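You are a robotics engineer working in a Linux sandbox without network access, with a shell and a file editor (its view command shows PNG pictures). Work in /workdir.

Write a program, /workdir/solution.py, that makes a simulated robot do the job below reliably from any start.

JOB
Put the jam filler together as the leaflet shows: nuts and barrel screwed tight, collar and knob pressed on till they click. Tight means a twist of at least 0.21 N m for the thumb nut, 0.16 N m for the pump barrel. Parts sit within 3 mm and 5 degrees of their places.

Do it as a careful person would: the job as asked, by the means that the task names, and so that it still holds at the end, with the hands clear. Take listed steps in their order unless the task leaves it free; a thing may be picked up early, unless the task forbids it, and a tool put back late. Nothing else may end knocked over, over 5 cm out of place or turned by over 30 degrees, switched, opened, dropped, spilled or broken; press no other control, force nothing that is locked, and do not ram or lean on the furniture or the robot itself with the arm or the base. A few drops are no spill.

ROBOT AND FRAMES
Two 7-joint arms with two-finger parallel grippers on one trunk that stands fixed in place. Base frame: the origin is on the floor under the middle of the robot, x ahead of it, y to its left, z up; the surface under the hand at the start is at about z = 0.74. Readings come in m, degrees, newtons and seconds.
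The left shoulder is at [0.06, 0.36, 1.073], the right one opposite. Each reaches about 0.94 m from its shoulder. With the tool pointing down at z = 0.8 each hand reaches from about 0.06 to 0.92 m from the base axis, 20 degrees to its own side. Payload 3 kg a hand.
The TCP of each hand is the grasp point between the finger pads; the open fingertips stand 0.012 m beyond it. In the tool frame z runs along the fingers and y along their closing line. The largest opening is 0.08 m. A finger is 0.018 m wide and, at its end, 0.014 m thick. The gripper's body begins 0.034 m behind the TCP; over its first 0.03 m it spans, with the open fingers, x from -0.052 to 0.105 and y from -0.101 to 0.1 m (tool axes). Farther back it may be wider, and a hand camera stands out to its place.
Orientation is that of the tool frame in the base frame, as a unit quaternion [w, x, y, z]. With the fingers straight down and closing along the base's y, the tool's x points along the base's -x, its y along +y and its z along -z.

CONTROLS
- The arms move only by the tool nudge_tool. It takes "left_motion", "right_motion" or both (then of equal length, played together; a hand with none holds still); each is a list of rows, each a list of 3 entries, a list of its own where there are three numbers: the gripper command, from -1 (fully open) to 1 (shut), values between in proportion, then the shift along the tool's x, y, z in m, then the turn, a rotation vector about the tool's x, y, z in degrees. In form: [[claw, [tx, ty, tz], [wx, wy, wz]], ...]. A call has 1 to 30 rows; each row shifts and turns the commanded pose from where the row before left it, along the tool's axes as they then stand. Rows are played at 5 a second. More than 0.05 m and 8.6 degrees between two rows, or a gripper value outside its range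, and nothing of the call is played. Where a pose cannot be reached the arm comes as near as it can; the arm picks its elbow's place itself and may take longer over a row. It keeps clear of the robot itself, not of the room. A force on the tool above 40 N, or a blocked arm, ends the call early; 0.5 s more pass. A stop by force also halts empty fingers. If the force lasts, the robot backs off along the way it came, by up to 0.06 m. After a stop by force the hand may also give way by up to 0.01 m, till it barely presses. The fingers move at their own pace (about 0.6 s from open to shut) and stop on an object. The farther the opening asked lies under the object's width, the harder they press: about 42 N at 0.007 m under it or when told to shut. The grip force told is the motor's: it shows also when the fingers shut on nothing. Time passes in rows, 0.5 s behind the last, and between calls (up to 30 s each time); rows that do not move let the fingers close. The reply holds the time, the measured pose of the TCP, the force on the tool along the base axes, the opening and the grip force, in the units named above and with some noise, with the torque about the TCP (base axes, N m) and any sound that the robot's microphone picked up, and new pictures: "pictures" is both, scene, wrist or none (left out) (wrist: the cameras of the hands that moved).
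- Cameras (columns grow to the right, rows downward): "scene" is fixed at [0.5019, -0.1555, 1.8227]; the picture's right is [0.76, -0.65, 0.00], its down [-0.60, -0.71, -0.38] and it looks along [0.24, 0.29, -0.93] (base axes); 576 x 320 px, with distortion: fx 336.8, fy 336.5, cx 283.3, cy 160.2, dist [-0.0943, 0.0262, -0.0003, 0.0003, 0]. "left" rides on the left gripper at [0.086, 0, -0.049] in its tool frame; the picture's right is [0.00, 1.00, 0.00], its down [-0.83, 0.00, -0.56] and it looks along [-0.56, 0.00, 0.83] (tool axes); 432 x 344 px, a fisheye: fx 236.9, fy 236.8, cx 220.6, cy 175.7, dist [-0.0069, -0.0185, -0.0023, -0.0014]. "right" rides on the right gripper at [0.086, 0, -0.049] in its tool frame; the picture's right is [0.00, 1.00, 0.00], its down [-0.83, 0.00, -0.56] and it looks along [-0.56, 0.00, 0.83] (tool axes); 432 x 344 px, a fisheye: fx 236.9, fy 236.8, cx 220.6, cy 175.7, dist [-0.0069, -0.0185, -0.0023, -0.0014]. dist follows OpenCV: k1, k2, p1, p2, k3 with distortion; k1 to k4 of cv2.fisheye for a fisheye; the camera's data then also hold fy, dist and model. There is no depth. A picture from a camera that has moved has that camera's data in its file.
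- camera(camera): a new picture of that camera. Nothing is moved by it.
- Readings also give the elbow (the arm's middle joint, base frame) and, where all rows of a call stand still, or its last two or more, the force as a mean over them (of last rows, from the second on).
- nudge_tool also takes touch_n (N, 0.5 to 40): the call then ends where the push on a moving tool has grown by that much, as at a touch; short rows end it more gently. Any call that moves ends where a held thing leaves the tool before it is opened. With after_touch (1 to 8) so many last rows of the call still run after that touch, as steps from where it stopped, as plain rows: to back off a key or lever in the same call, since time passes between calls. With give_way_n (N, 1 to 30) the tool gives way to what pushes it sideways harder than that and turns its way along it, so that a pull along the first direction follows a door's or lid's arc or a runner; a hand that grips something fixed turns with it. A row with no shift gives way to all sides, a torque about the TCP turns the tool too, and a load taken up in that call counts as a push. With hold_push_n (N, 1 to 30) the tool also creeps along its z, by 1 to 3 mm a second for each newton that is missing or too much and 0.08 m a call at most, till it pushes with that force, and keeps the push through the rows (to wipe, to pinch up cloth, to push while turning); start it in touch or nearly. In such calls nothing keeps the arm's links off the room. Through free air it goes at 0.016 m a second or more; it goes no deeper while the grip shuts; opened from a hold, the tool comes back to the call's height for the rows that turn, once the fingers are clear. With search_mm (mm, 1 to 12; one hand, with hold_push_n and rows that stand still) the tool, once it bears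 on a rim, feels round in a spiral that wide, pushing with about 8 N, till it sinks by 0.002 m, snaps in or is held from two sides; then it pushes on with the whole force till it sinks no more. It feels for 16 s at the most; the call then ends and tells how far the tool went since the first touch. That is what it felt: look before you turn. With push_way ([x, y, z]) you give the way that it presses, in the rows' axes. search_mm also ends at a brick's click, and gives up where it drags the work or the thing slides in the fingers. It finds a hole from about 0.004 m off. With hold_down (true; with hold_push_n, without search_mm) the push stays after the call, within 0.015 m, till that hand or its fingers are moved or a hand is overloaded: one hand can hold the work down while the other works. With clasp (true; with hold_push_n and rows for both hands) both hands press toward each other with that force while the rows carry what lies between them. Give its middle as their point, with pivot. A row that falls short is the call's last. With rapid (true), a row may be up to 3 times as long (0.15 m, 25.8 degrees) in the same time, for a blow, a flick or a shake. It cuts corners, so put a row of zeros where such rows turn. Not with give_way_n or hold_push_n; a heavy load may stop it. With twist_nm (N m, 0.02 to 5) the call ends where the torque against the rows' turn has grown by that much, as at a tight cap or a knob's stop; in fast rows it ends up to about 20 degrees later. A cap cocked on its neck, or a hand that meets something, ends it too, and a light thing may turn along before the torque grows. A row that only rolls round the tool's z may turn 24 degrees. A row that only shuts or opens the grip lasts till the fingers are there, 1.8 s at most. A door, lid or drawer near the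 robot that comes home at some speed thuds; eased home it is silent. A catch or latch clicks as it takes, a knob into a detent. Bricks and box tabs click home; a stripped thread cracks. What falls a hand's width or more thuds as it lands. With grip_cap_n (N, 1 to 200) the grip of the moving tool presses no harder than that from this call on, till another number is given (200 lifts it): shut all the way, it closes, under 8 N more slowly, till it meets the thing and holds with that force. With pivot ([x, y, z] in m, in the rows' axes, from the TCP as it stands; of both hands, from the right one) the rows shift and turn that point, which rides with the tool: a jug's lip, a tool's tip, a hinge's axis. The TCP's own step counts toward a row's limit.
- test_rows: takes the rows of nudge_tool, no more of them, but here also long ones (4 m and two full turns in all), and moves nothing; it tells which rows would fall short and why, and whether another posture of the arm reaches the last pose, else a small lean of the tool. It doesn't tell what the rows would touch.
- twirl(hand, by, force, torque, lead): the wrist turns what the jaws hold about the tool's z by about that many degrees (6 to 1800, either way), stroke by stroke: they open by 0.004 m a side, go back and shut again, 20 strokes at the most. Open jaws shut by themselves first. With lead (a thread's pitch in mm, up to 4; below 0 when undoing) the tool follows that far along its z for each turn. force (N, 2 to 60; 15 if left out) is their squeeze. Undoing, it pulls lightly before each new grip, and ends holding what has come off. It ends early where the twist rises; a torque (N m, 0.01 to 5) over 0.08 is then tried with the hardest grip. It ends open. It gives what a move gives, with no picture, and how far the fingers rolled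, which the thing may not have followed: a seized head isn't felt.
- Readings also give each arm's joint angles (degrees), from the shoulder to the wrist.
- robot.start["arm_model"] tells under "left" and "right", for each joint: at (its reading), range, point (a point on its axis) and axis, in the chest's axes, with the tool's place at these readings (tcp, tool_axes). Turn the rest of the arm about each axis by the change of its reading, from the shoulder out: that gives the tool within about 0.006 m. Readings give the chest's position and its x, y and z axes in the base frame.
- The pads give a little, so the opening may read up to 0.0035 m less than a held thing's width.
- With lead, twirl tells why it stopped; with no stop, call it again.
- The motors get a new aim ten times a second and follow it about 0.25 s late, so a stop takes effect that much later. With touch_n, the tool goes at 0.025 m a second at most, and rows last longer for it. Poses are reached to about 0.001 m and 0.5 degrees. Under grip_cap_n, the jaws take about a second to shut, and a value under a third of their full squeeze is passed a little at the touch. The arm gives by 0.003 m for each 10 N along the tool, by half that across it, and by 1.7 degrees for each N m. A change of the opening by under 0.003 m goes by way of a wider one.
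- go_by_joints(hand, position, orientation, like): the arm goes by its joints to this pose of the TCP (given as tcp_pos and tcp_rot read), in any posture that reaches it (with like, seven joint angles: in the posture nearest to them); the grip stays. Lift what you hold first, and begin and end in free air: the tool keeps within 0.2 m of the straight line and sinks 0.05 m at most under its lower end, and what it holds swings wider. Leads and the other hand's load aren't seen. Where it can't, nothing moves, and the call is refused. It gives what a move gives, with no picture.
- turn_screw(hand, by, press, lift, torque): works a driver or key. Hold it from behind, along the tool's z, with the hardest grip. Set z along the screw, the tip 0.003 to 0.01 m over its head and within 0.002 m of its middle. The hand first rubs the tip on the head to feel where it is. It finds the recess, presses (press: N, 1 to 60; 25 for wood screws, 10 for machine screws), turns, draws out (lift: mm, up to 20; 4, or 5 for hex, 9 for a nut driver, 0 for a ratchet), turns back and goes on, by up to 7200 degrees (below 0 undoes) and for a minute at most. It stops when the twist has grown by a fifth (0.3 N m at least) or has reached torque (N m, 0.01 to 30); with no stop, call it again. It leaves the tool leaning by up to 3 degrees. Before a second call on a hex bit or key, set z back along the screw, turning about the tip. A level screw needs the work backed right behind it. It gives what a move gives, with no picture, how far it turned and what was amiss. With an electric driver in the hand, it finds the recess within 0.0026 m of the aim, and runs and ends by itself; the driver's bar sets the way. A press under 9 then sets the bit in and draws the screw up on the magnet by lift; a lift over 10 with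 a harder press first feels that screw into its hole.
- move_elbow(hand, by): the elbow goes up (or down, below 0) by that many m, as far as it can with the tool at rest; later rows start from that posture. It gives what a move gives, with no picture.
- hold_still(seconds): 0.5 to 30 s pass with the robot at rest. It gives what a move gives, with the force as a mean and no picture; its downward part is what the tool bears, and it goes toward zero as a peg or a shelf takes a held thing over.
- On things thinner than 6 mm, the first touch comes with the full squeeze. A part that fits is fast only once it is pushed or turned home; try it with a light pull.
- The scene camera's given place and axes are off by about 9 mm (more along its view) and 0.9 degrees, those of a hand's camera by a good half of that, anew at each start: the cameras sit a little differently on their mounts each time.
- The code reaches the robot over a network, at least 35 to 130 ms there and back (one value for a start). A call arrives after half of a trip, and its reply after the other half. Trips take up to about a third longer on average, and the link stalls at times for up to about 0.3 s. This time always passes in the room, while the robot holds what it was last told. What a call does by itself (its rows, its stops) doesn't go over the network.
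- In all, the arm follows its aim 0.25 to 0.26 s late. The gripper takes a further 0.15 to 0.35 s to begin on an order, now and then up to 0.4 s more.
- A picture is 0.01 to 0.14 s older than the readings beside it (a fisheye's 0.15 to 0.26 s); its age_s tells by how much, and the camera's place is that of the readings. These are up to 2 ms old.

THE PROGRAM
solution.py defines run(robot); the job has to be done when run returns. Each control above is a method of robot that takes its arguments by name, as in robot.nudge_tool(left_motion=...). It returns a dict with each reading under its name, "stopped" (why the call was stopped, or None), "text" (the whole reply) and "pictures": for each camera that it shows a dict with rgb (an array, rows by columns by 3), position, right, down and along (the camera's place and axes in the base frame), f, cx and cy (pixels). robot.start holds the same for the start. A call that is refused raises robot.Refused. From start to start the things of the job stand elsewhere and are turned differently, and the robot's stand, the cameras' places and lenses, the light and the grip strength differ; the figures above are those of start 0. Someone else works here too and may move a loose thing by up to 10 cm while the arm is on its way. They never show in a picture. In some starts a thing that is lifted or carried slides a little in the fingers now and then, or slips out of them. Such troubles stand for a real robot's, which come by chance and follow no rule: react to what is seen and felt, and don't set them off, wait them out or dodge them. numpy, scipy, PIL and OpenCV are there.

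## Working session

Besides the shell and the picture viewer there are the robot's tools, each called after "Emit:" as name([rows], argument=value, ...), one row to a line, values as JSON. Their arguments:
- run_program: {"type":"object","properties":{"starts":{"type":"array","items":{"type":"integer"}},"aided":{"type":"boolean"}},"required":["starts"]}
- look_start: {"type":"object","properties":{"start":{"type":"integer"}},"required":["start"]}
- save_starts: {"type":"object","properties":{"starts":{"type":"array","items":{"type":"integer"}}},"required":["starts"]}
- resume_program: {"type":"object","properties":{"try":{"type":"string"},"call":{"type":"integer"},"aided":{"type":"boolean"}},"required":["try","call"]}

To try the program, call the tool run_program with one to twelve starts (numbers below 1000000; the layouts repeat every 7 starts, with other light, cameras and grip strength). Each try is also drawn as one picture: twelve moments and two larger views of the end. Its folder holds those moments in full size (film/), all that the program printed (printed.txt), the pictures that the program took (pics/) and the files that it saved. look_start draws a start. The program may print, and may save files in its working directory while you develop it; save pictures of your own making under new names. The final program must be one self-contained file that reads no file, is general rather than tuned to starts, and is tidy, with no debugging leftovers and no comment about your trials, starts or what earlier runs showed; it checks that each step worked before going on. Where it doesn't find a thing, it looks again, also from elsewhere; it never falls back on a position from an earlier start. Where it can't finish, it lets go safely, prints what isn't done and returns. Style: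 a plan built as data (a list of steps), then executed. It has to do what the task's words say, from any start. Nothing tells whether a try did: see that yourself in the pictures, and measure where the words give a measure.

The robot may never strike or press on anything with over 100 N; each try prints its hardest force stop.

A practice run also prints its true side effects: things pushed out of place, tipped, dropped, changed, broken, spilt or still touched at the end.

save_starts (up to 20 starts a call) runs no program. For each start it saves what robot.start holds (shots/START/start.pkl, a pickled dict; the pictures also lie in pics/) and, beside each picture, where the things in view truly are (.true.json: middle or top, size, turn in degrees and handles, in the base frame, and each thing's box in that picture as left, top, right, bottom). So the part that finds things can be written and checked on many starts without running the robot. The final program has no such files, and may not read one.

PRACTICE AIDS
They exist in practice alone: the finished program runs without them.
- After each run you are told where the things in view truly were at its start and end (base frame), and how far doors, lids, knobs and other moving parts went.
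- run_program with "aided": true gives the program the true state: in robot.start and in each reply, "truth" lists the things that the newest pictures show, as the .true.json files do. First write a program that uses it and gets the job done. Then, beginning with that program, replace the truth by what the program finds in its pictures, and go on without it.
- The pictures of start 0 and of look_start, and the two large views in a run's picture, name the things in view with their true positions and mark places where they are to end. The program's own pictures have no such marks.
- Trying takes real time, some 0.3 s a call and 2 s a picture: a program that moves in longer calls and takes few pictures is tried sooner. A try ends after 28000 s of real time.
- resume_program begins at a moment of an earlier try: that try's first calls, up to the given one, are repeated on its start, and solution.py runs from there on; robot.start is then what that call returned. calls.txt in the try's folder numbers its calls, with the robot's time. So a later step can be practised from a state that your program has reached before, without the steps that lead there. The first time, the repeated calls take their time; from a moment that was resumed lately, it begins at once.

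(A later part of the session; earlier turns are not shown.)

```bash
cd /workdir && cat src/d_search.py src/e_handling.py
```

```text
# ---------------------------------------------------------------- finding things

@dataclass(frozen=True)
class Mark:
    """The coloured patch that gives a thing away: tone, middle and sides (mm), step in yaw."""
    tone: str
    point: tuple
    sides: tuple
    step: int = 360


MARKS = {
    "base": Mark("red", (0, -40, 12), (40, 150), 90),
    "board": Mark("yellow", (0, 0, 6), (190, 250), 90),
    "block": Mark("blue", (-36, 0, 32), (42, 42), 4),
    "lid": Mark("blue", (0, 0, 23), (23, 28)),
    "cage": Mark("blue", (0, 0, 18), (27, 40)),
    "collar": Mark("green", (0, 0, 9), (37, 40)),
    "knob": Mark("red", (0, 0, 23), (37, 40)),
    "nut": Mark("dark", (0, 0, 9), (28, 30)),
    "nozzle": Mark("red", (0, 0, 28), (18, 21), 10),
}
FORWARDS = turn([90, 0, 0]) @ turn([0, 0, 90])
RACK = {
    "left nozzle": frame(np.array([-85, -4, 22]) * MM, FORWARDS),
    "right nozzle": frame(np.array([-15, -4, 22]) * MM, FORWARDS),
    "barrel": frame(np.array([-25, 55, 6]) * MM),
    "piston": frame(np.array([-90, 55, 6]) * MM),
    "hopper": frame(np.array([70, 40, 6]) * MM),
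    "ball": frame(np.array([75, -57, 10]) * MM),
}
LOOSE = ("base", "board", "block", "lid", "cage", "collar", "knob", "left nut", "right nut")
RESTING = (8, 8, 0, 0, 0, 5)
SEEN = 0.55


class Scene:
    """All that is known about the counter and the things on it."""

    def __init__(self):
        self.things = {name: Thing(name, name.split()[-1]) for name in LOOSE + tuple(RACK)}
        self.front = None

    def __getitem__(self, name):
        return self.things[name]

    def known(self, *without):
        return [thing for thing in self.things.values() if thing.known and thing not in without]

    def small(self):
        """The things that stand loose and may be put aside."""
        return [thing for thing in self.known() if thing.name in LOOSE[3:] + ("hopper",) and thing.carrier is None]

    def cloud(self, *without):
        return np.vstack([np.zeros((0, 3))] + [apply(thing.pose, thing.shape.skin) for thing in self.known(*without)])

    def screens(self, *without):
        return [(other.shape, other.pose) for other in self.known(*without)]

    def touched(self):
        for thing in self.things.values():
            thing.views = []

    def confirm(self, thing, picture, span=0.01):
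        """Checks that a resting thing is about where it is thought to be, and measures it anew."""
        thing, block = thing.root, self["block"]
        shape, others = thing.shape, self.screens(thing)
        if block.fitted and block.root is thing:
            shape, others = shape.joined(block.shape, block.offset), self.screens(thing, block)
        pose, quality = fit(shape, thing.pose, [picture], RESTING, None, others)
        if quality < 0.85:
            nearby = slide(shape, thing.pose, picture, span, others)[0]
            second = fit(shape, nearby, [picture], RESTING, None, others)
            pose, quality = second if second[1] > quality + 0.05 else (pose, quality)
        log("confirm", thing, pose, quality, picture)  #DEV
        if quality < SEEN:
            return False
        thing.views = (thing.views[-1:] if apart(pose, thing.pose) < 2.5 * MM else []) + [picture]
        if len(thing.views) > 1:
            pose = fit(shape, pose, thing.views, RESTING, None, others, (3, 2))[0]
        thing.pose = pose
        return True

    def sound(self, part, home, travel, picture):
        """Measures a part that should be on its way into a seat: its pose and how well that fits."""
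        others = self.screens(part)
        trials = []
        for start in np.arange(0, travel + 1, 12) * MM:
            shifts = np.outer(np.arange(-6, 6.1, 0.5) * MM, home[:3, 2])
            pose = scan(part.shape, home @ frame(start * UP), picture, shifts, others, 4)[0]
            trials.append(fit(part.shape, pose, [picture], (0.1, 0.1, 3, 0.5, 0.5, 0), pose, others))
        pose, quality = max(trials, key=lambda trial: trial[1])
        log("sound", part, pose, quality, picture)  #DEV
        return pose, quality

    def proposals(self, thing, picture):
        """Poses at which the picture might show the thing, from the patches of its colour."""
        mark, others = MARKS[thing.kind], self.screens(thing)
        point = np.array(mark.point) * MM
        for pixels in picture.blobs(mark.tone):
            patch = picture.on_level(pixels, TABLE + point[2])
            centre, sides, angle = cv2.minAreaRect((patch[:, :2] / MM).astype(np.float32))
            ratio = np.sort(sides) / mark.sides
            centre = np.r_[np.array(centre) * MM, TABLE + point[2]]
            if ratio.min() < 0.55 or ratio[0] > 1.6 or ratio[1] > 2.4 or picture.pixel_size(centre) > 2.5 * MM:
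                continue
            poses = [frame(centre, turn(UP * (angle + yaw))) @ frame(-point) for yaw in range(0, 360, mark.step)]
            span = max(0.006, 0.08 * mark.sides[1] * MM)
            if len(poses) > 4:
                poses = sorted(poses, key=lambda pose: -slide(thing.shape, pose, picture, 3 * MM, (), 12)[1])[:3]
            yield max((slide(thing.shape, pose, picture, span, others) for pose in poses), key=lambda x: x[1])[0]

    def vacant(self, thing, pose):
        """Whether a thing could be at a pose without lying inside another."""
        skin = apply(pose, thing.shape.skin)
        depths = [clearance(other.shape, other.pose, skin) for other in self.known(thing)]
        return min(depths + [clearance(thing.shape, pose, self.cloud(thing))]) > -4 * MM

    def find(self, thing, pictures):
        """Looks for a thing all over these pictures and tells whether it is there."""
        others = self.screens(thing)
        found = []
        for picture in pictures:
            for pose in self.proposals(thing, picture):
                pose, quality = fit(thing.shape, pose, [picture], RESTING, None, others)
                fresh = all(apart(pose, earlier) > 3 * MM for _, earlier in found)
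                if fresh and quality > 0.4 and self.vacant(thing, pose):
                    pose, quality = fit(thing.shape, pose, pictures, RESTING, None, others)
                    found.append((quality, pose))
                    log("found", thing, pose, quality, picture)  #DEV
        quality, pose = max(found, key=lambda x: x[0], default=(0, None))
        if quality >= SEEN:
            thing.pose, thing.views = pose, []
        return quality >= SEEN

    def stock_board(self, pictures):
        """Takes the washed parts to be in their holders, with the board the way round that fits."""
        def evidence(pose):
            return sum(slide(self[name].shape, pose @ holder, picture, 0.005)[1]
                       for name, holder in RACK.items() for picture in pictures)

        board = self["board"]
        board.pose = max((board.pose, spun(board.pose, 180)), key=evidence)
        for name, holder in RACK.items():
            self[name].pose = board.pose @ holder

    def find_front(self, pictures):
        """Finds the counter's front edge: the first sharp line that runs all across."""
        xs, ys = np.arange(0.35, 0.8, 0.002), np.arange(-0.3, 0.6, 0.01)
        points = np.stack(np.broadcast_arrays(xs[:, None], ys[None], TABLE), -1)
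        steps = []
        for picture in pictures:
            pixels = picture.project(points)
            level, shown = np.log(picture.colours(pixels)[..., 2] + 0.05), picture.shows(pixels)
            steps.append(np.where(shown[6:] & shown[:-6], level[6:] - level[:-6], np.nan))
        steps = np.hstack(steps)
        counted = np.isfinite(steps).sum(1) >= 20
        self.front = float(xs[3:-3][counted][np.nanmedian(steps[counted], axis=1).argmax()])


# ---------------------------------------------------------------- handling things

@dataclass(frozen=True)
class Grip:
    """Where the pads' middle goes on a thing, its width there and the play of the open fingers (mm)."""
    point: tuple
    width: float
    play: float = 9
    spins: tuple = (0,)
    pitches: tuple = tuple(range(-140, 141, 10))
    asides: tuple = (0,)
    depth: float = 3

    @property
    def opening(self):
        return round(self.width + 2 * self.play)

    def holds(self):
        """The tool poses, in the thing's frame, that make this grip."""
        for spin, pitch, aside in product(self.spins, self.pitches, self.asides):
            axes = tool_axes(spin, pitch)
            yield frame((self.point + axes @ (0, aside, -self.depth)) * MM, axes)


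ALL_ROUND = tuple(range(0, 360, 15))
GRIPS = {
    "block": [Grip((0, 0, 19), 48, 11, spins=(0, 180), pitches=(0,))],
    "nut": [Grip((0, 0, 11), 28)],
    "nozzle": [Grip((0, 0, 31), 18.4, 7)],
    "barrel": [Grip((0, 0, 60), 27.8)],
    "piston": [Grip((0, 0, 98), 7.9)],
    "collar": [Grip((0, 0, 13), 36.8)],
    "knob": [Grip((0, 0, 23), 37)],
    "cage": [Grip((0, 0, 29), 27.4)],
    "ball": [Grip((0, 0, 9), 18, 6, depth=7.5)],
    "hopper": [Grip((0, 0, 88), 3.2, 8, pitches=(0, 10, 20), asides=(-46.4, 46.4))],
    "lid": [Grip((0, 0, 27), 23)],
}
NEVER = -np.inf


def first(pair):
    return pair[0]


def sweep(shape, poses):
    return np.vstack([apply(pose, shape.skin[::3]) for pose in poses])


def spins_of(thing):
    return (0,) if thing.kind in ("base", "block") else ALL_ROUND


class Worker:
    """Both arms at work on the scene."""

    def __init__(self, robot):
        self.arms = self.left, self.right = Arm(robot, "left"), Arm(robot, "right")
        self.scene = Scene()
        self.reserved = np.zeros((0, 3))

    # ------------------------------------------------------------ getting about

    def travel(self, arm, goal, near=0.0):
        """Goes up, across and down to a pose, no higher than what lies between calls for."""
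        if apart(arm.pose, goal) < near:
            return
        for other in self.arms:
            if other is not arm and apart(other.pose, other.rest) > 0.03:
                other.follow(self.route(other, other.rest))
        arm.follow(self.route(arm, goal))

    def route(self, arm, goal):
        cloud = self.scene.cloud(arm.load)
        shapes = [(HAND, np.eye(4)), (arm.fingers, np.eye(4))]
        shapes += [(arm.load.shape, arm.load.offset)] if arm.load else []
        floor = TABLE + (0.02 if arm.load else 0.045 if apart(arm.pose, goal) < 0.08 else 0.1)

        def room(pose):
            return min(min(clearance(shape, pose @ offset, cloud), lowest(shape, pose @ offset) - floor + 0.012)
                       for shape, offset in shapes)

        heights = arm.pose[2, 3], goal[2, 3]
        for height in np.r_[0, np.arange(min(heights), 1.16, 0.012)]:
            over_start = shifted(arm.pose, UP * max(0, height - heights[0]))
            over_goal = shifted(goal, UP * max(0, height - heights[1]))
            across = [over_start] + arm.line(over_start, over_goal, 0.015)
            if all(room(arm.within_reach(pose)) >= 0.012 for pose in across):
                legs = (arm.pose, over_start, 0.025), (over_start, over_goal, 0.04), (over_goal, goal, 0.025)
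                return [arm.within_reach(pose, MM) for start, end, step in legs for pose in arm.line(start, end, step)]
        raise Setback("there is no clear way for the hand")

    def view(self, arm, target, distance, winding=0.0, lean=0.0):
        self.travel(arm, arm.vantage(target, distance, winding, lean))
        return arm.look()

    def locate(self, thing):
        """Looks for a lost thing, first round where it was last seen and then all along the counter."""
        near = thing.last_seen
        targets = [(near, 0.26, winding) for winding in (0, -70, 60)]
        targets += [(np.array([self.scene.front + 0.26, y, TABLE]), 0.34, 0) for y in (0.5, 0.25, 0, -0.25)]
        pictures = []
        for target, distance, winding in targets:
            arm = self.left if target[1] > 0 else self.right
            pictures.append(self.view(arm, target, distance, winding))
            trace("LOST", [(t['centre'], t['yaw'], t['tilt']) for t in DEV['truth'] if KIND.get(t['name']) == thing.kind])  #DEV
            if len(pictures) > 1 and thing.kind in MARKS and self.scene.find(thing, pictures):
                return
        raise Setback(f"the {thing.name} is nowhere to be seen")

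    def recover(self):
        """Gets the hands out of whatever went wrong."""
        for arm in self.arms:
            arm.pause()
            if arm.load and not arm.holding:
                trace("DROPPED", arm.load.name, arm.load.middle); DEV['lost'] = arm.load.kind  #DEV
                arm.load.lose()
                arm.load = None
            if arm.load is None and apart(arm.pose, arm.rest) > 0.03:
                self.let_go(arm)

    # ------------------------------------------------------------ choosing a hold

    @staticmethod
    def ease(arm, tool, opening, cloud, own):
        """How much room and reach a hand has on coming down to a pose; NEVER if too little."""
        lean, winding = length(swing(-UP, tool[:3, 2])), arm.winding(tool)
        slack = min(arm.slack(tool), arm.slack(shifted(tool, 0.04 * UP)))
        if lean > 52 or abs(tool[2, 1]) > 0.12 or not -180 < winding < 95 or slack < 2 * MM:
            return NEVER
        body, tips = lowest(HAND, tool) - TABLE, lowest(fingers(opening), tool) - TABLE
        for rise in (0, 0.015, 0.03, 0.05, 0.08):
            pose = shifted(tool, rise * UP)
            body = min(body, clearance(HAND, pose, cloud), clearance(HAND, pose, own))
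            tips = min(tips, clearance(fingers(opening), pose, cloud))
            if body < 3 * MM or tips < 0.5 * MM:
                return NEVER
        return (min(body, 0.015) + min(tips, 0.004) + min(slack, 0.012) / 2) / MM - 0.1 * lean - 0.015 * abs(winding)

    def easiest(self, arm, thing, pose, hold, opening, cloud):
        """The ease and pose of the best way to have this hold on a thing at a pose."""
        own = apply(pose, thing.shape.skin)
        tools = [pose @ frame(axes=turn(UP * spin)) @ hold for spin in spins_of(thing)]
        return max(((self.ease(arm, tool, opening, cloud, own), tool) for tool in tools), key=first)

    def ways(self, thing, pose, grips, ignored=(), among=None):
        """The ease and tool pose of every arm, grip and hold that works on a thing at a pose."""
        cloud = self.scene.cloud(thing, *ignored)
        found = {(arm, grip, index): self.easiest(arm, thing, pose, hold, grip.opening, cloud)
                 for arm in self.arms for grip in grips for index, hold in enumerate(grip.holds())
                 if among is None or (arm, grip, index) in among}
        return {key: way for key, way in found.items() if way[0] > NEVER}

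    def choose(self, thing, goal, grips, ignored=()):
        """The arm, grip and hold that serve best both where a thing is and where it is to go."""
        here = self.ways(thing, thing.pose, grips, ignored)
        there = self.ways(thing, goal, grips, ignored, here)
        merits = {key: here[key][0] + there[key][0] - 12 * grips.index(key[1]) for key in there}
        if not merits:
            return None
        key = max(merits, key=merits.get)
        trace("choose", thing.name, key[0].side, grips.index(key[1]), merits[key], round(key[0].winding(here[key][1])), round(length(split(here[key][1], 0)[1])), round(length(split(there[key][1], 0)[1])))  #DEV
        return key[0], key[1], inverse(thing.pose) @ here[key][1]

    def make_way(self, thing, goal, grips):
        """Chooses a hold, first putting small things aside if there is none without that."""
        choice = self.choose(thing, goal, grips)
        if choice is None:
            choice = self.choose(thing, goal, grips, self.scene.small())
            if choice is not None:
                _, grip, hold = choice
                tools = [shifted(pose @ hold, rise * UP) for pose in (thing.pose, goal) for rise in (0, 0.03)]
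                hand = np.vstack([sweep(shape, tools) for shape in (HAND, fingers(grip.opening))])
                self.clear_away(hand, thing, 0.005)
        return choice

    def stopover(self, thing, goal):
        """A place on the counter from which another hold can take a thing on to its goal."""
        grips = GRIPS[thing.kind]
        start = self.ways(thing, thing.pose, grips, self.scene.small()).keys()
        end = self.ways(thing, goal, grips).keys()
        best, choice = NEVER, None
        middle = np.array([self.scene.front + 0.1, 0, TABLE])
        for spot in self.free_spots(thing, middle, [])[:12]:
            pose = rested(thing.shape, spot)
            there = self.ways(thing, pose, grips)
            merit = sum(max((there[key][0] for key in side & there.keys()), default=NEVER) for side in (start, end))
            if merit > best:
                best, choice = merit, pose
        if choice is None:
            raise Setback(f"no hand can take the {thing.name} to its place")
        trace("stopover", thing.name, choice[:3, 3], best)  #DEV
        return choice

    # ------------------------------------------------------------ taking and leaving

    def check(self, thing, picture):
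        """Measures a resting thing anew; if it has gone, the step has to start over."""
        if not self.scene.confirm(thing, picture):
            thing.root.lose()
            raise Setback(f"the {thing.name} is not where it was")

    def seize(self, arm, thing, grip, hold):
        """Comes down over a thing, looking twice on the way, and shuts the fingers on it."""
        arm.claw = 1 - grip.opening * MM / 0.04
        self.travel(arm, shifted(thing.pose @ hold, 0.045 * UP))
        self.check(thing, arm.look())
        arm.settle(shifted(thing.pose @ hold, 0.045 * UP), 3 * MM)
        if arm.feel(thing.pose @ hold, 4, 4 * MM) and apart(arm.pose, thing.pose @ hold) > 3.5 * MM:
            raise Setback(f"the fingers met something on their way to the {thing.name}")
        self.check(thing, arm.look())
        arm.settle(thing.pose @ hold, 0.8 * MM, 3)
        arm.grip(0)
        if not -4.5 < arm.opening / MM - grip.width < 2:
            raise Setback(f"the fingers missed the {thing.name}")

    def pick(self, arm, thing, grip, hold):
        self.seize(arm, thing, grip, hold)
        error = apply(inverse(thing.pose @ hold), arm.pose[:3, 3])
        thing.carrier, thing.offset = arm, frame(-error * (1, 0, 1)) @ inverse(hold)
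        arm.load, thing.views, thing.fitted = thing, [], False

    @staticmethod
    def keep_hold(arm):
        if not arm.holding:
            raise Setback(f"the {arm.load.name} has slipped out of the fingers")

    def examine(self, arm, picture):
        """Measures how the load sits in the fingers, where it may have slid or turned."""
        thing, tool = arm.load, arm.pose
        pose, quality = fit(thing.shape, thing.pose, [picture], (1, 0.3, 0.5, 0.3, 0.5, 0.4), tool)
        shifts = np.array(list(product(np.arange(-14, 14.1), [0], np.arange(-8, 22.1)))) * MM @ tool[:3, :3].T
        starts = [scan(thing.shape, spun(thing.pose, pitch, tool[:3, 3], tool[:3, 1]), picture, shifts)
                  for pitch in (0, -8, 8, -16, 16, -26, 26)]
        for start, _ in starts[:1] + sorted(starts[1:], key=lambda start: -start[1])[:2]:
            slid = fit(thing.shape, start, [picture], (3, 0.3, 3, 0.3, 3, 0.4), tool)
            if slid[1] > quality + 0.1:
                pose, quality = slid
        log("held", thing, pose, quality, picture)  #DEV
        self.keep_hold(arm)
        if quality < 0.4:
            raise Setback(f"the {thing.name} is not to be seen in the fingers")
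        thing.pose = pose

    def let_go(self, arm, play=6 * MM):
        """Opens the fingers and lifts them off."""
        arm.grip(arm.opening + 2 * play)
        if arm.load:
            arm.load.attach(None)
            arm.load = None
        arm.move(arm.within_reach(shifted(arm.pose, 0.04 * UP), MM), 0.012)

    def tool_for(self, arm, goal):
        """The best tool pose that has the load at a goal."""
        thing = arm.load
        opening = round(arm.opening / MM) + 12
        ease, tool = self.easiest(arm, thing, goal, inverse(thing.offset), opening, self.scene.cloud(thing))
        if ease == NEVER:
            raise Setback(f"the {thing.name} cannot be brought to its place as it is held")
        return tool

    def fetch(self, thing, goal, stopovers=1):
        """Gets a thing into a hand that can take it to a goal."""
        if thing.carrier in self.arms:
            return thing.carrier
        choice = self.make_way(thing, goal, GRIPS[thing.kind])
        if choice is None:
            if not stopovers:
                raise Setback(f"no hand can take the {thing.name} to its place")
            self.put_down(thing, self.stopover(thing, goal))
            return self.fetch(thing, goal, stopovers - 1)
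        arm, grip, hold = choice
        self.pick(arm, thing, grip, hold)
        return arm

    def put_down(self, thing, goal):
        """Takes a thing to another place on the counter."""
        arm = self.fetch(thing, goal, 0)
        tool = self.tool_for(arm, goal)
        self.travel(arm, shifted(tool, 0.012 * UP))
        self.examine(arm, arm.look())
        tool = shifted(tool, UP * (TABLE - lowest(thing.shape, tool @ thing.offset)))
        arm.feel(shifted(tool, -1.5 * MM * UP), 2)
        self.let_go(arm)
        thing.pose = frame(np.r_[thing.place[:2], goal[2, 3]], goal[:3, :3])

    # ------------------------------------------------------------ making room

    def free_spots(self, thing, near, swept):
        """Bare places on the counter, well apart and off the swept clouds; roomy and near ones first."""
        taken = np.vstack([self.scene.cloud(thing), self.reserved, *swept])[:, :2]
        radius = float(np.abs(thing.shape.corners[:, :2]).max())
        spread = self.scene.cloud()[:, 1]
        spots = np.array([(x, y, TABLE) for x in np.arange(self.scene.front + max(radius + 0.025, 0.05), 0.9, 0.01)
                          for y in np.arange(spread.min() - 0.03, spread.max() + 0.03, 0.01)])
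        room = cKDTree(taken).query(spots[:, :2])[0] - radius
        order = np.argsort(np.linalg.norm(spots - near, axis=1) - 6 * np.minimum(room, 0.05))
        chosen = []
        for spot in spots[order][room[order] > 0.012]:
            if all(length(spot - other) > 0.04 for other in chosen):
                chosen.append(spot)
        return chosen

    def clear_away(self, swept, spared=None, margin=0.012):
        """Puts aside the small things that lie in a swept cloud."""
        for thing in self.scene.small():
            if thing is not spared and clearance(thing.shape, thing.pose, swept) < margin:
                arm = self.right if thing.name in RACK else self.left
                spots = [spot for spot in self.free_spots(thing, thing.place, [swept])
                         if arm.slack(frame(spot + 0.02 * UP, FINGERS_DOWN)) > 0.015]
                if not spots:
                    raise Setback(f"there is no room to put the {thing.name} aside")
                trace("aside", thing.name, thing.place, spots[0])  #DEV
                self.put_down(thing, frame(spots[0]))

    def drag(self, thing, grips, by, result):
        """Slides a thing along the counter by a handle."""
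        choice = self.make_way(thing, shifted(thing.pose, by), grips)
        if choice is None:
            raise Setback(f"the {thing.name} is out of reach")
        arm, grip, hold = choice
        self.seize(arm, thing, grip, hold)
        arm.play(arm.line(arm.pose, shifted(arm.pose, by), 5 * MM))
        self.let_go(arm, 0.012)
        thing.pose, thing.views = result, []
        if not self.scene.find(thing, [self.view(arm, thing.middle, 0.24)]):
            raise Setback(f"the {thing.name} is not where it was drawn to")
```

```bash
cd /workdir && cat src/f_job.py src/z_dev.py
```

```text
# ---------------------------------------------------------------- getting ready

STUDS = [(82 * side, 25, 66) for side in SIDES]
SOCKETS = [(45 * side, -39, 16) for side in SIDES]
CALIBRATION_VIEWS = ((0.23, 0, 0), (0.2, 75, 10), (0.16, -40, 15), (0.2, -95, 10), (0.2, -170, 25))


def calibrate_on_base(worker, arm):
    """Learns how a hand's camera sits from views of the base; returns the pictures."""
    scene, base = worker.scene, worker.scene["base"]
    pictures = [worker.view(arm, base.middle, *view) for view in CALIBRATION_VIEWS]
    quality = calibrate(arm, base, pictures, scene.screens(base))
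    trace("calibrated", arm.side, quality, arm.mount[:3, 3] / MM, turn_of(arm.mount))  #DEV
    if quality < 0.7:
        raise Setback("the views of the base do not agree")
    return pictures


def survey(worker):
    scene, arm = worker.scene, worker.left
    ahead = [np.array([arm.shoulder[0] + 0.74, y, TABLE]) for y in (0.45, -0.1, 0.17)]
    pictures = [worker.view(arm, target, 0.36) for target in ahead]
    if not any(scene.find(scene["base"], [picture]) for picture in pictures[::-1]):
        raise Setback("the base is not to be seen")
    pictures += calibrate_on_base(worker, arm)
    scene.find_front(pictures)
    trace("front", scene.front)  #DEV
    for name in LOOSE[1:]:
        if not scene.find(scene[name], pictures):
            raise Setback(f"the {name} is not to be seen")
        if name == "board":
            scene.stock_board(pictures[1:3])


def work_place(scene):
    """Where the base is to stand: near the front, between both arms' reach and clear of the board."""
    board = apply(scene["board"].pose, scene["board"].shape.skin)
    pose = frame((scene.front + 0.13, 0.17, TABLE), turn(-70 * UP))
    while clearance(scene["base"].shape, pose, board, 0.04) < 0.03:
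        pose = shifted(pose, (0, 0.005, 0))
    return pose


def towed(pose, stud, by):
    """The poses that the base passes through when a stud is drawn along and its other end trails."""
    stud = np.array([*stud[:2], 0]) * MM
    tail = -stud * 1.3
    poses = [pose]
    for _ in range(12):
        front, rear = apply(poses[-1], [stud, tail])
        poses.append(spun(shifted(poses[-1], by / 12), wrap(bearing(front + by / 12 - rear) - bearing(front - rear)),
                          front + by / 12))
    return poses


def draw_base_in(worker):
    """Draws the base, by one stud and then the other, to where a hand can stand upright over it."""
    scene, base = worker.scene, worker.scene["base"]
    goal = work_place(scene)
    studs = np.array(STUDS) * MM
    heavy = np.vstack([apply(scene[name].pose, scene[name].shape.skin) for name in ("board", "block")])

    worker.reserved = np.vstack([sweep(base.shape, [base.pose, goal, goal @ frame((0, -0.06, 0))]),
                                 sweep(scene["block"].shape, block_way(worker))])
    doomed = [thing for thing in scene.small() if clearance(thing.shape, thing.pose, sweep(base.shape, [goal])) < 0.012]

    def off(pose):
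        return np.linalg.norm(apply(pose, studs) - apply(goal, studs), axis=1)

    def cost(path):
        cramped = 0.012 - min(clearance(base.shape, pose, heavy) for pose in path[1:])
        in_way = [thing for thing in scene.small() if thing not in doomed
                  and clearance(thing.shape, thing.pose, sweep(base.shape, path[::3])) < 0.012]
        return off(path[-1]).sum() + 20 * max(0.0, cramped) + 0.05 * len(in_way)

    for _ in range(7):
        if off(base.pose).max() < 0.015:
            return
        pulls = [(stud, share * (apply(goal, at) - apply(base.pose, at)) + (0, aside, 0))
                 for stud, at in zip(STUDS, studs) for share in (1, 0.5) for aside in (0, 0.015, 0.03)]
        stud, by = min(pulls, key=lambda pull: cost(towed(base.pose, *pull)))
        path = towed(base.pose, stud, by)
        trace("tow", stud, by, path[-1][:2, 3], bearing(path[-1][:3, 0]))  #DEV
        worker.clear_away(sweep(base.shape, path))
        across = bearing(by) - bearing(base.pose[:3, 0]) + 90
        grips = [Grip(stud, 8, 12, tuple(across + end + side * askew for end in (0, 180) for side in SIDES),
                      (-30, -20, -10, 0, 10, 20, 30)) for askew in (0, 20, 40, 60)]
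        worker.drag(base, grips, by, path[-1])
    raise Setback("the base does not come to its place")


def block_way(worker):
    """The poses that the block passes on its way to where the left hand can lift it upright."""
    block, arm = worker.scene["block"], worker.left
    short = 0.012 - arm.slack(frame(block.place + 0.02 * UP, FINGERS_DOWN))
    by = -heading(arm.facing(block.place)) * (short + 5 * MM if short > 4 * MM else 0)
    return [shifted(block.pose, by * share) for share in np.linspace(0, 1, 8)]


def draw_block_in(worker):
    """Draws the block within reach by one of its sockets."""
    block, arm = worker.scene["block"], worker.left
    for _ in range(3):
        path = block_way(worker)
        by = path[-1][:3, 3] - block.place
        if length(by) < MM:
            return
        sockets = sorted(SOCKETS, key=lambda at: length(apply(block.pose, np.array(at) * MM) - arm.shoulder))
        worker.clear_away(sweep(block.shape, path), margin=0.008)
        worker.drag(block, [Grip(socket, 19.6, 8, (90,), (0, 10, 20, 30)) for socket in sockets], by, path[-1])
    raise Setback("the block does not come within reach")


# ---------------------------------------------------------------- the leaflet's steps

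@dataclass(frozen=True)
class Seat:
    """Where a part belongs on another and how it gets there, in millimetres along its own axis.

    It meets the other part when it is travel short of its place, and is let go rest short of it.
    """
    part: str
    on: str
    place: tuple
    travel: float
    rest: float = 0
    lying: bool = False
    snaps: bool = False

    def pose(self, scene, short=0.0):
        axes = FORWARDS if self.lying else np.eye(3)
        return scene[self.on].pose @ frame(np.array(self.place) * MM, axes) @ frame(short * MM * UP)

    def settled(self, scene):
        """The part's pose once it is let go: one that lies in its socket sags a little."""
        return spun(self.pose(scene), 2.5 * self.lying, axis=scene[self.on].pose[:3, 0])


class Fitting:
    """A part in a hand on its way into its seat."""

    def __init__(self, worker, seat):
        self.worker, self.scene, self.seat = worker, worker.scene, seat
        self.part = self.scene[seat.part]
        self.arm = worker.fetch(self.part, seat.pose(self.scene, seat.rest))
        goal = seat.pose(self.scene, seat.rest)
        self.spin = inverse(goal) @ worker.tool_for(self.arm, goal) @ self.part.offset
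        self.arm.heard.clear()

    def tool(self, short):
        """The tool pose that has the part so many millimetres short of its place."""
        return self.seat.pose(self.scene, short) @ self.spin @ inverse(self.part.offset)

    @property
    def error(self):
        """Where the part is, in millimetres, as seen from its place."""
        return apply(inverse(self.seat.pose(self.scene)), self.part.place) / MM

    @property
    def done(self):
        if self.seat.snaps:
            return [sound for sound in self.arm.heard if sound in ("snap", "pop")][-1:] == ["snap"]
        return self.error[2] < self.seat.rest + 1.8

    def present(self):
        """Holds the part before its seat, with a fresh look at both."""
        arm, base = self.arm, self.scene["base"]
        aside = -0.085 * base.pose[:3, 1] if self.seat.on == "base" else 0
        self.worker.travel(arm, shifted(self.tool(self.seat.travel + 12), aside))
        picture = arm.look()
        self.worker.examine(arm, picture)
        self.worker.check(base, picture)
        self.worker.travel(arm, self.tool(self.seat.travel + 12), 4 * MM)
        arm.settle(self.tool(self.seat.travel + 3), 0.8 * MM, 3)

    def insert(self):
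        """Feels the part in, searching round where it catches; draws it back if it will not go."""
        arm, seat = self.arm, self.seat
        way = -seat.pose(self.scene)[:3, 2]
        arm.feel(self.tool(seat.rest - 3), 4)
        trace("felt", self.error)  #DEV
        for _ in range(2):
            self.worker.keep_hold(arm)
            if self.done:
                break
            if seat.snaps and self.error[2] < 3.5:
                arm.push(way, 18, 12)
            else:
                arm.push(way, 8, search_mm=3)
            trace("searched", self.error)  #DEV
        self.worker.keep_hold(arm)
        if not self.done:
            arm.move(shifted(arm.pose, way * MM * (self.error[2] - seat.travel - 12)), 4 * MM)
            raise Setback(f"the {self.part.name} does not go in")

    def finish(self):
        self.worker.let_go(self.arm)
        self.part.pose = self.seat.pose(self.scene, self.seat.rest)
        self.part.attach(self.scene[self.seat.on])
        self.part.fitted = True
        self.scene.touched()


def inspect(worker, arm, seat, short):
    """Looks whether a part is in its seat and no more than so far short of its place."""
    scene, part = worker.scene, worker.scene[seat.part]
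    picture = arm.look()
    placed = scene.confirm(scene["base"], picture)
    pose, quality = scene.sound(part, seat.settled(scene), seat.travel, picture)
    measured = apply(inverse(seat.settled(scene)), pose[:3, 3])[2] / MM
    trace("short", measured)  #DEV
    tell(arm, part.kind)  #DEV
    if quality < SEEN or not placed:
        part.lose()
        raise Setback(f"the {part.name} is not in its seat")
    if measured > short + 3:
        part.pose = seat.pose(scene, measured)
        raise Setback(f"the {part.name} is {measured:.0f} mm short of its place")
    part.pose = seat.pose(scene, short)


def put_in(worker, seat):
    begun = worker.scene[seat.part].fitted
    fitting = Fitting(worker, seat)
    if not begun:
        fitting.present()
    fitting.insert()
    fitting.finish()
    inspect(worker, fitting.arm, seat, seat.rest)


def drop_in(worker, seat):
    """Lets a part go in the mouth of its seat, and looks down after it."""
    fitting = Fitting(worker, seat)
    fitting.present()
    fitting.arm.feel(fitting.tool(seat.rest - 3), 2)
    trace("felt", fitting.error)  #DEV
    worker.keep_hold(fitting.arm)
    fitting.finish()
    arm, home = worker.left, seat.pose(worker.scene)
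    fitting.part.pose = home
    axes = tool_axes(arm.facing(home[:3, 3]))
    worker.travel(arm, frame(home[:3, 3] + 0.08 * UP - axes @ arm.CAMERA_PLACE * (1, 1, 0), axes))
    try:  #DEV
        inspect(worker, arm, seat, 0)  #DEV
    except Setback:  #DEV
        fitting.part.pose = home; fitting.part.attach(worker.scene[seat.on]); fitting.part.fitted = True  #DEV


def holds_twist(arm, twist):
    """Turns on by small steps and tells whether the twist, read at rest, gets this high."""
    arm.grip(0)
    arm.pause(1)
    slack = arm.moment[2]
    for _ in range(10):
        arm.roll(0.5, 2)
        arm.pause(1)
        if arm.moment[2] - slack >= twist:
            return True
    return False


def tighten(worker, seat, twist, pitch):
    """Screws a part down until it takes somewhat more than the twist that counts as tight."""
    part = worker.scene[seat.part]
    choice = worker.make_way(part, part.pose, [replace(GRIPS[part.kind][0], pitches=(0,))])
    if choice is None:
        raise Setback(f"no hand can stand over the {part.name}")
    arm, grip, hold = choice
    worker.seize(arm, part, grip, hold)
    arm.roll(90, 8, hold_push_n=4)
    for _ in range(5):
        arm.call("twirl", hand=arm.side, by=1440, force=15, torque=twist + 0.09, lead=pitch)
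        if arm.stopped and holds_twist(arm, twist + 0.05):
            break
    else:
        raise Setback(f"the {part.name} does not get tight")
    worker.let_go(arm)
    worker.scene.touched()
    inspect(worker, arm, seat, 0)


class Stop(Exception):
    pass


BLOCK = Seat("block", "base", (0, 25, 39.5), 50)
LEFT_NUT = Seat("left nut", "block", (-82, 0, 31.8), 18, rest=8.5)
RIGHT_NUT = Seat("right nut", "block", (82, 0, 31.8), 18, rest=8.5)
LEFT_NOZZLE = Seat("left nozzle", "block", (-45, -24.5, 15.8), 18, lying=True)
RIGHT_NOZZLE = Seat("right nozzle", "block", (45, -24.5, 15.8), 18, lying=True)
BARREL = Seat("barrel", "block", (36, 0, 14.2), 18, rest=5)
PISTON = Seat("piston", "barrel", (0, 0, 0), 75)
COLLAR = Seat("collar", "barrel", (0, 0, 67), 45, snaps=True)
KNOB = Seat("knob", "piston", (0, 0, 100.3), 12, snaps=True)
CAGE = Seat("cage", "block", (-36, 0, 14.2), 18)
BALL = Seat("ball", "cage", (0, 0, 3), 37, rest=37)
HOPPER = Seat("hopper", "block", (-36, 0, 31.8), 19)
LID = Seat("lid", "hopper", (0, 0, 92.2), 8)

PLAN = [
    ("find the parts", survey),
    ("draw the base within reach", draw_base_in),
    ("calibrate the right camera", lambda worker: calibrate_on_base(worker, worker.right)),
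    ("draw the block within reach", draw_block_in),
    ("block onto the studs", put_in, BLOCK),
    ("left thumb nut onto its stud", put_in, LEFT_NUT),
    ("left thumb nut tight", tighten, LEFT_NUT, 0.21, 1.25),
    ("right thumb nut onto its stud", put_in, RIGHT_NUT),
    ("right thumb nut tight", tighten, RIGHT_NUT, 0.21, 1.25),
    ("left nozzle into its socket", put_in, LEFT_NOZZLE),
    ("right nozzle into its socket", put_in, RIGHT_NOZZLE),
    ("pump barrel into the block", put_in, BARREL),
    ("pump barrel tight", tighten, BARREL, 0.16, 1.5),
    ("piston into the barrel", put_in, PISTON),
    ("collar pressed onto the barrel", put_in, COLLAR),
    ("knob pressed onto the rod", put_in, KNOB),
    ("valve cage into the blue ring", put_in, CAGE),
    ("valve ball into the cage", drop_in, BALL),
    ("hopper over the cage", put_in, HOPPER),
    ("lid onto the hopper", put_in, LID),
]


def run(robot):
    robot = Logged(robot)  #DEV
    worker = Worker(robot)
    for number, (title, action, *details) in enumerate(PLAN):
        if not begin(worker, number, title):  #DEV
            continue  #DEV
        for attempt in range(3):
            try:
                if attempt:
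                    worker.recover()
                    for thing in worker.scene.things.values():
                        if not thing.known and thing.last_seen is not None:
                            worker.locate(thing)
                action(worker, *details)
                break
            except Setback as setback:
                trace("SETBACK", setback)  #DEV
                print(f"{title}: {setback}")
        else:
            return


# ---------------------------------------------------------------- development aids
import pickle, base64, time, traceback
np.set_printoptions(suppress=True, precision=4, linewidth=250)
KIND = {'filler base':'base','pump block':'block','jam nozzle':'nozzle','valve cage':'cage','valve ball':'ball','jam hopper':'hopper','hopper lid':'lid','piston':'piston','thumb nut':'nut','pump barrel':'barrel','barrel collar':'collar','pump knob':'knob','draining board':'board'}
DEV = {'calls': 0, 'time': 0.0, 'truth': [], 'pics': 0, 'worker': None, 'step': 0, 'shots': []}
def trace(*a):
    with open('log.txt', 'a') as f:
        print(f"{DEV['time']:6.1f}", *[round(x, 3) if isinstance(x, float) else x for x in a], file=f)
def show(p): return f"{(p[:3,3]*1e3).round(1)} yaw {bearing(p[:3,0]):.1f} lean {swing(UP,p[:3,2])[:2].round(1)}"
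def log(tag, thing, pose, quality, picture):
    mid = apply(pose, thing.shape.middle)
    c = [t for t in DEV['truth'] if KIND.get(t['name']) == thing.kind]
    e = ''
    if c:
        t = min(c, key=lambda t: length(t['centre'] - mid)); e = f"err {((mid - t['centre'])*1e3).round(1)} tyaw {t['yaw']} ttilt {t['tilt']}"
    d = ((pose[:3,3]-thing.place)*1e3).round(1) if thing.known else ''
    if tag != 'moved' and (tag != 'found' or quality > 0.4):
        trace('  ', tag, thing.name, f"q {quality:.2f} pic {getattr(picture,'number',None)}", show(pose), 'd', d, e)
def state_of(w):
    cname = lambda c: None if c is None else getattr(c, 'name', None) or c.side
    return {'things': {n: (cname(t.carrier), None if t.offset is None else t.offset.tolist(), t.fitted) for n, t in w.scene.things.items()},
            'arms': {a.side: (a.mount.tolist(), a.claw, cname(a.load)) for a in w.arms}, 'front': w.scene.front, 'step': DEV['step'], 'calls': DEV['calls']}
def restore(w, s):
    by = {**w.scene.things, 'left': w.left, 'right': w.right, None: None}
    for n, (c, o, f) in s['things'].items():
        t = w.scene[n]; t.carrier, t.offset, t.fitted = by[c], None if o is None else np.array(o), f
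    for a in w.arms:
        m, a.claw, l = s['arms'][a.side]; a.mount, a.load = np.array(m), by[l]
    w.scene.front = s['front']; DEV['calls'] = s['calls']; DEV['step'] = s['step']
def mark(w, name):
    if not DEV.get('fresh'): w.left.pause()
    open(f"state_{DEV['step']}{name and '_'+name}.txt", 'w').write(repr(state_of(w)))
    trace('MARK', DEV['step'], name, 'call', DEV['calls'])
def begin(w, number, title):
    if DEV['worker'] is None:
        DEV['worker'] = w
        if STATE: restore(w, STATE)
        if 'experiment' in globals():
            experiment(w); raise Stop()
    if number < DEV['step'] or number in SKIP: return False
    if number > LAST: raise Stop()
    DEV['step'] = number
    trace('=====', number, title); mark(w, '')
    return True
_look = Arm.look
def look(self):
    p = _look(self); p.number = DEV['pics']; DEV['pics'] += 1
    w = DEV['worker']
    pickle.dump({'side': self.side, 'pose': self.pose, 'opening': self.opening, 'state': state_of(w), 'data': {**DEV['data'], 'rgb': cv2.imencode('.png', DEV['data']['rgb'])[1]}, 'truth': DEV['truth']}, open(f'p{p.number}.pkl', 'wb'))
    return p
Arm.look = look
class Logged:
    def __init__(s, robot): s.r = robot; s.start = robot.start; s.Refused = robot.Refused
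    def __getattr__(s, name):
        def call(**k):
            if DEV['time'] > 2300: raise Stop()
            r = getattr(s.r, name)(**k); DEV['calls'] += 1
            if r.get('truth'): DEV['truth'] = r['truth']
            if name == 'camera':
                DEV['data'] = r['pictures'][k['camera']]; return r
            if name == 'test_rows': return r
            if name == 'hold_still' and k['seconds'] == 0.5: DEV['time'] = r['time']; return r
            DEV['time'] = r['time']
            h = k.get('hand') or ('right' if 'right_motion' in k else 'left')
            if name == 'hold_still': h = DEV.get('hand', h)
            DEV['hand'] = h
            rows = k.get(h + '_motion', [])
            opts = {a: np.round(b, 2).tolist() for a, b in k.items() if 'motion' not in a and a != 'hand'}
            extra = [l for l in r['text'].split('\n') if l.strip() and not l.startswith(('time', 'left_', 'right_', 'chest', 'left joints', 'right joints'))]
            q = r[h + '_tcp_rot']; y, l = split(frame(axes=Rotation.from_quat([q[1], q[2], q[3], q[0]]).as_matrix()), 0)
            trace(f"#{DEV['calls']}", h[0], name if name != 'nudge_tool' else len(rows), opts or '', (np.array(r[h + '_tcp_pos']) * 1e3).round(1), f"y{y:.1f} t{length(l):.1f}", 'F', *r[h + '_force'], 'M', *r[h + '_moment'], 'w', round(r[h + '_grip_width'] * 1e3, 1), r[h + '_grasp_force'], *extra)
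            return r
        return call
_run = run
def run(robot):
    t0 = time.time()
    try: _run(robot)
    except Stop: print('stop')
    except Exception:
        trace(traceback.format_exc()); print(traceback.format_exc()[-600:])
    print('step', DEV['step'], 'time', DEV['time'], 'pics', DEV['pics'], 'real', round(time.time() - t0))
def tell(a, *names):
    T = DEV['truth']; B = [t for t in T if t['name'] == 'pump block']
    for t in T:
        if KIND.get(t['name']) in names and length(np.array(t['centre'][:2]) - a.pose[:2, 3]) < 0.07:
            rel = ''
            if B and t is not B[0]:
                rel = (apply(inverse(frame(np.array(B[0]['centre']) - 0.016 * UP, turn(UP * B[0]['yaw'])) @ frame((0, 0.009, 0))), t['centre']) / MM).round(1)
            trace('   TRUE', t['name'], t['centre'], t['yaw'], t['tilt'], t['foot_top_z'], rel)
def roll(a, by, step=12, **k):
    n = int(abs(by) / step + 0.99)
    a.call('nudge_tool', **{a.side + '_motion': [[a.claw, [0, 0, 0], [0, 0, by / n]]] * n}, **k)
```

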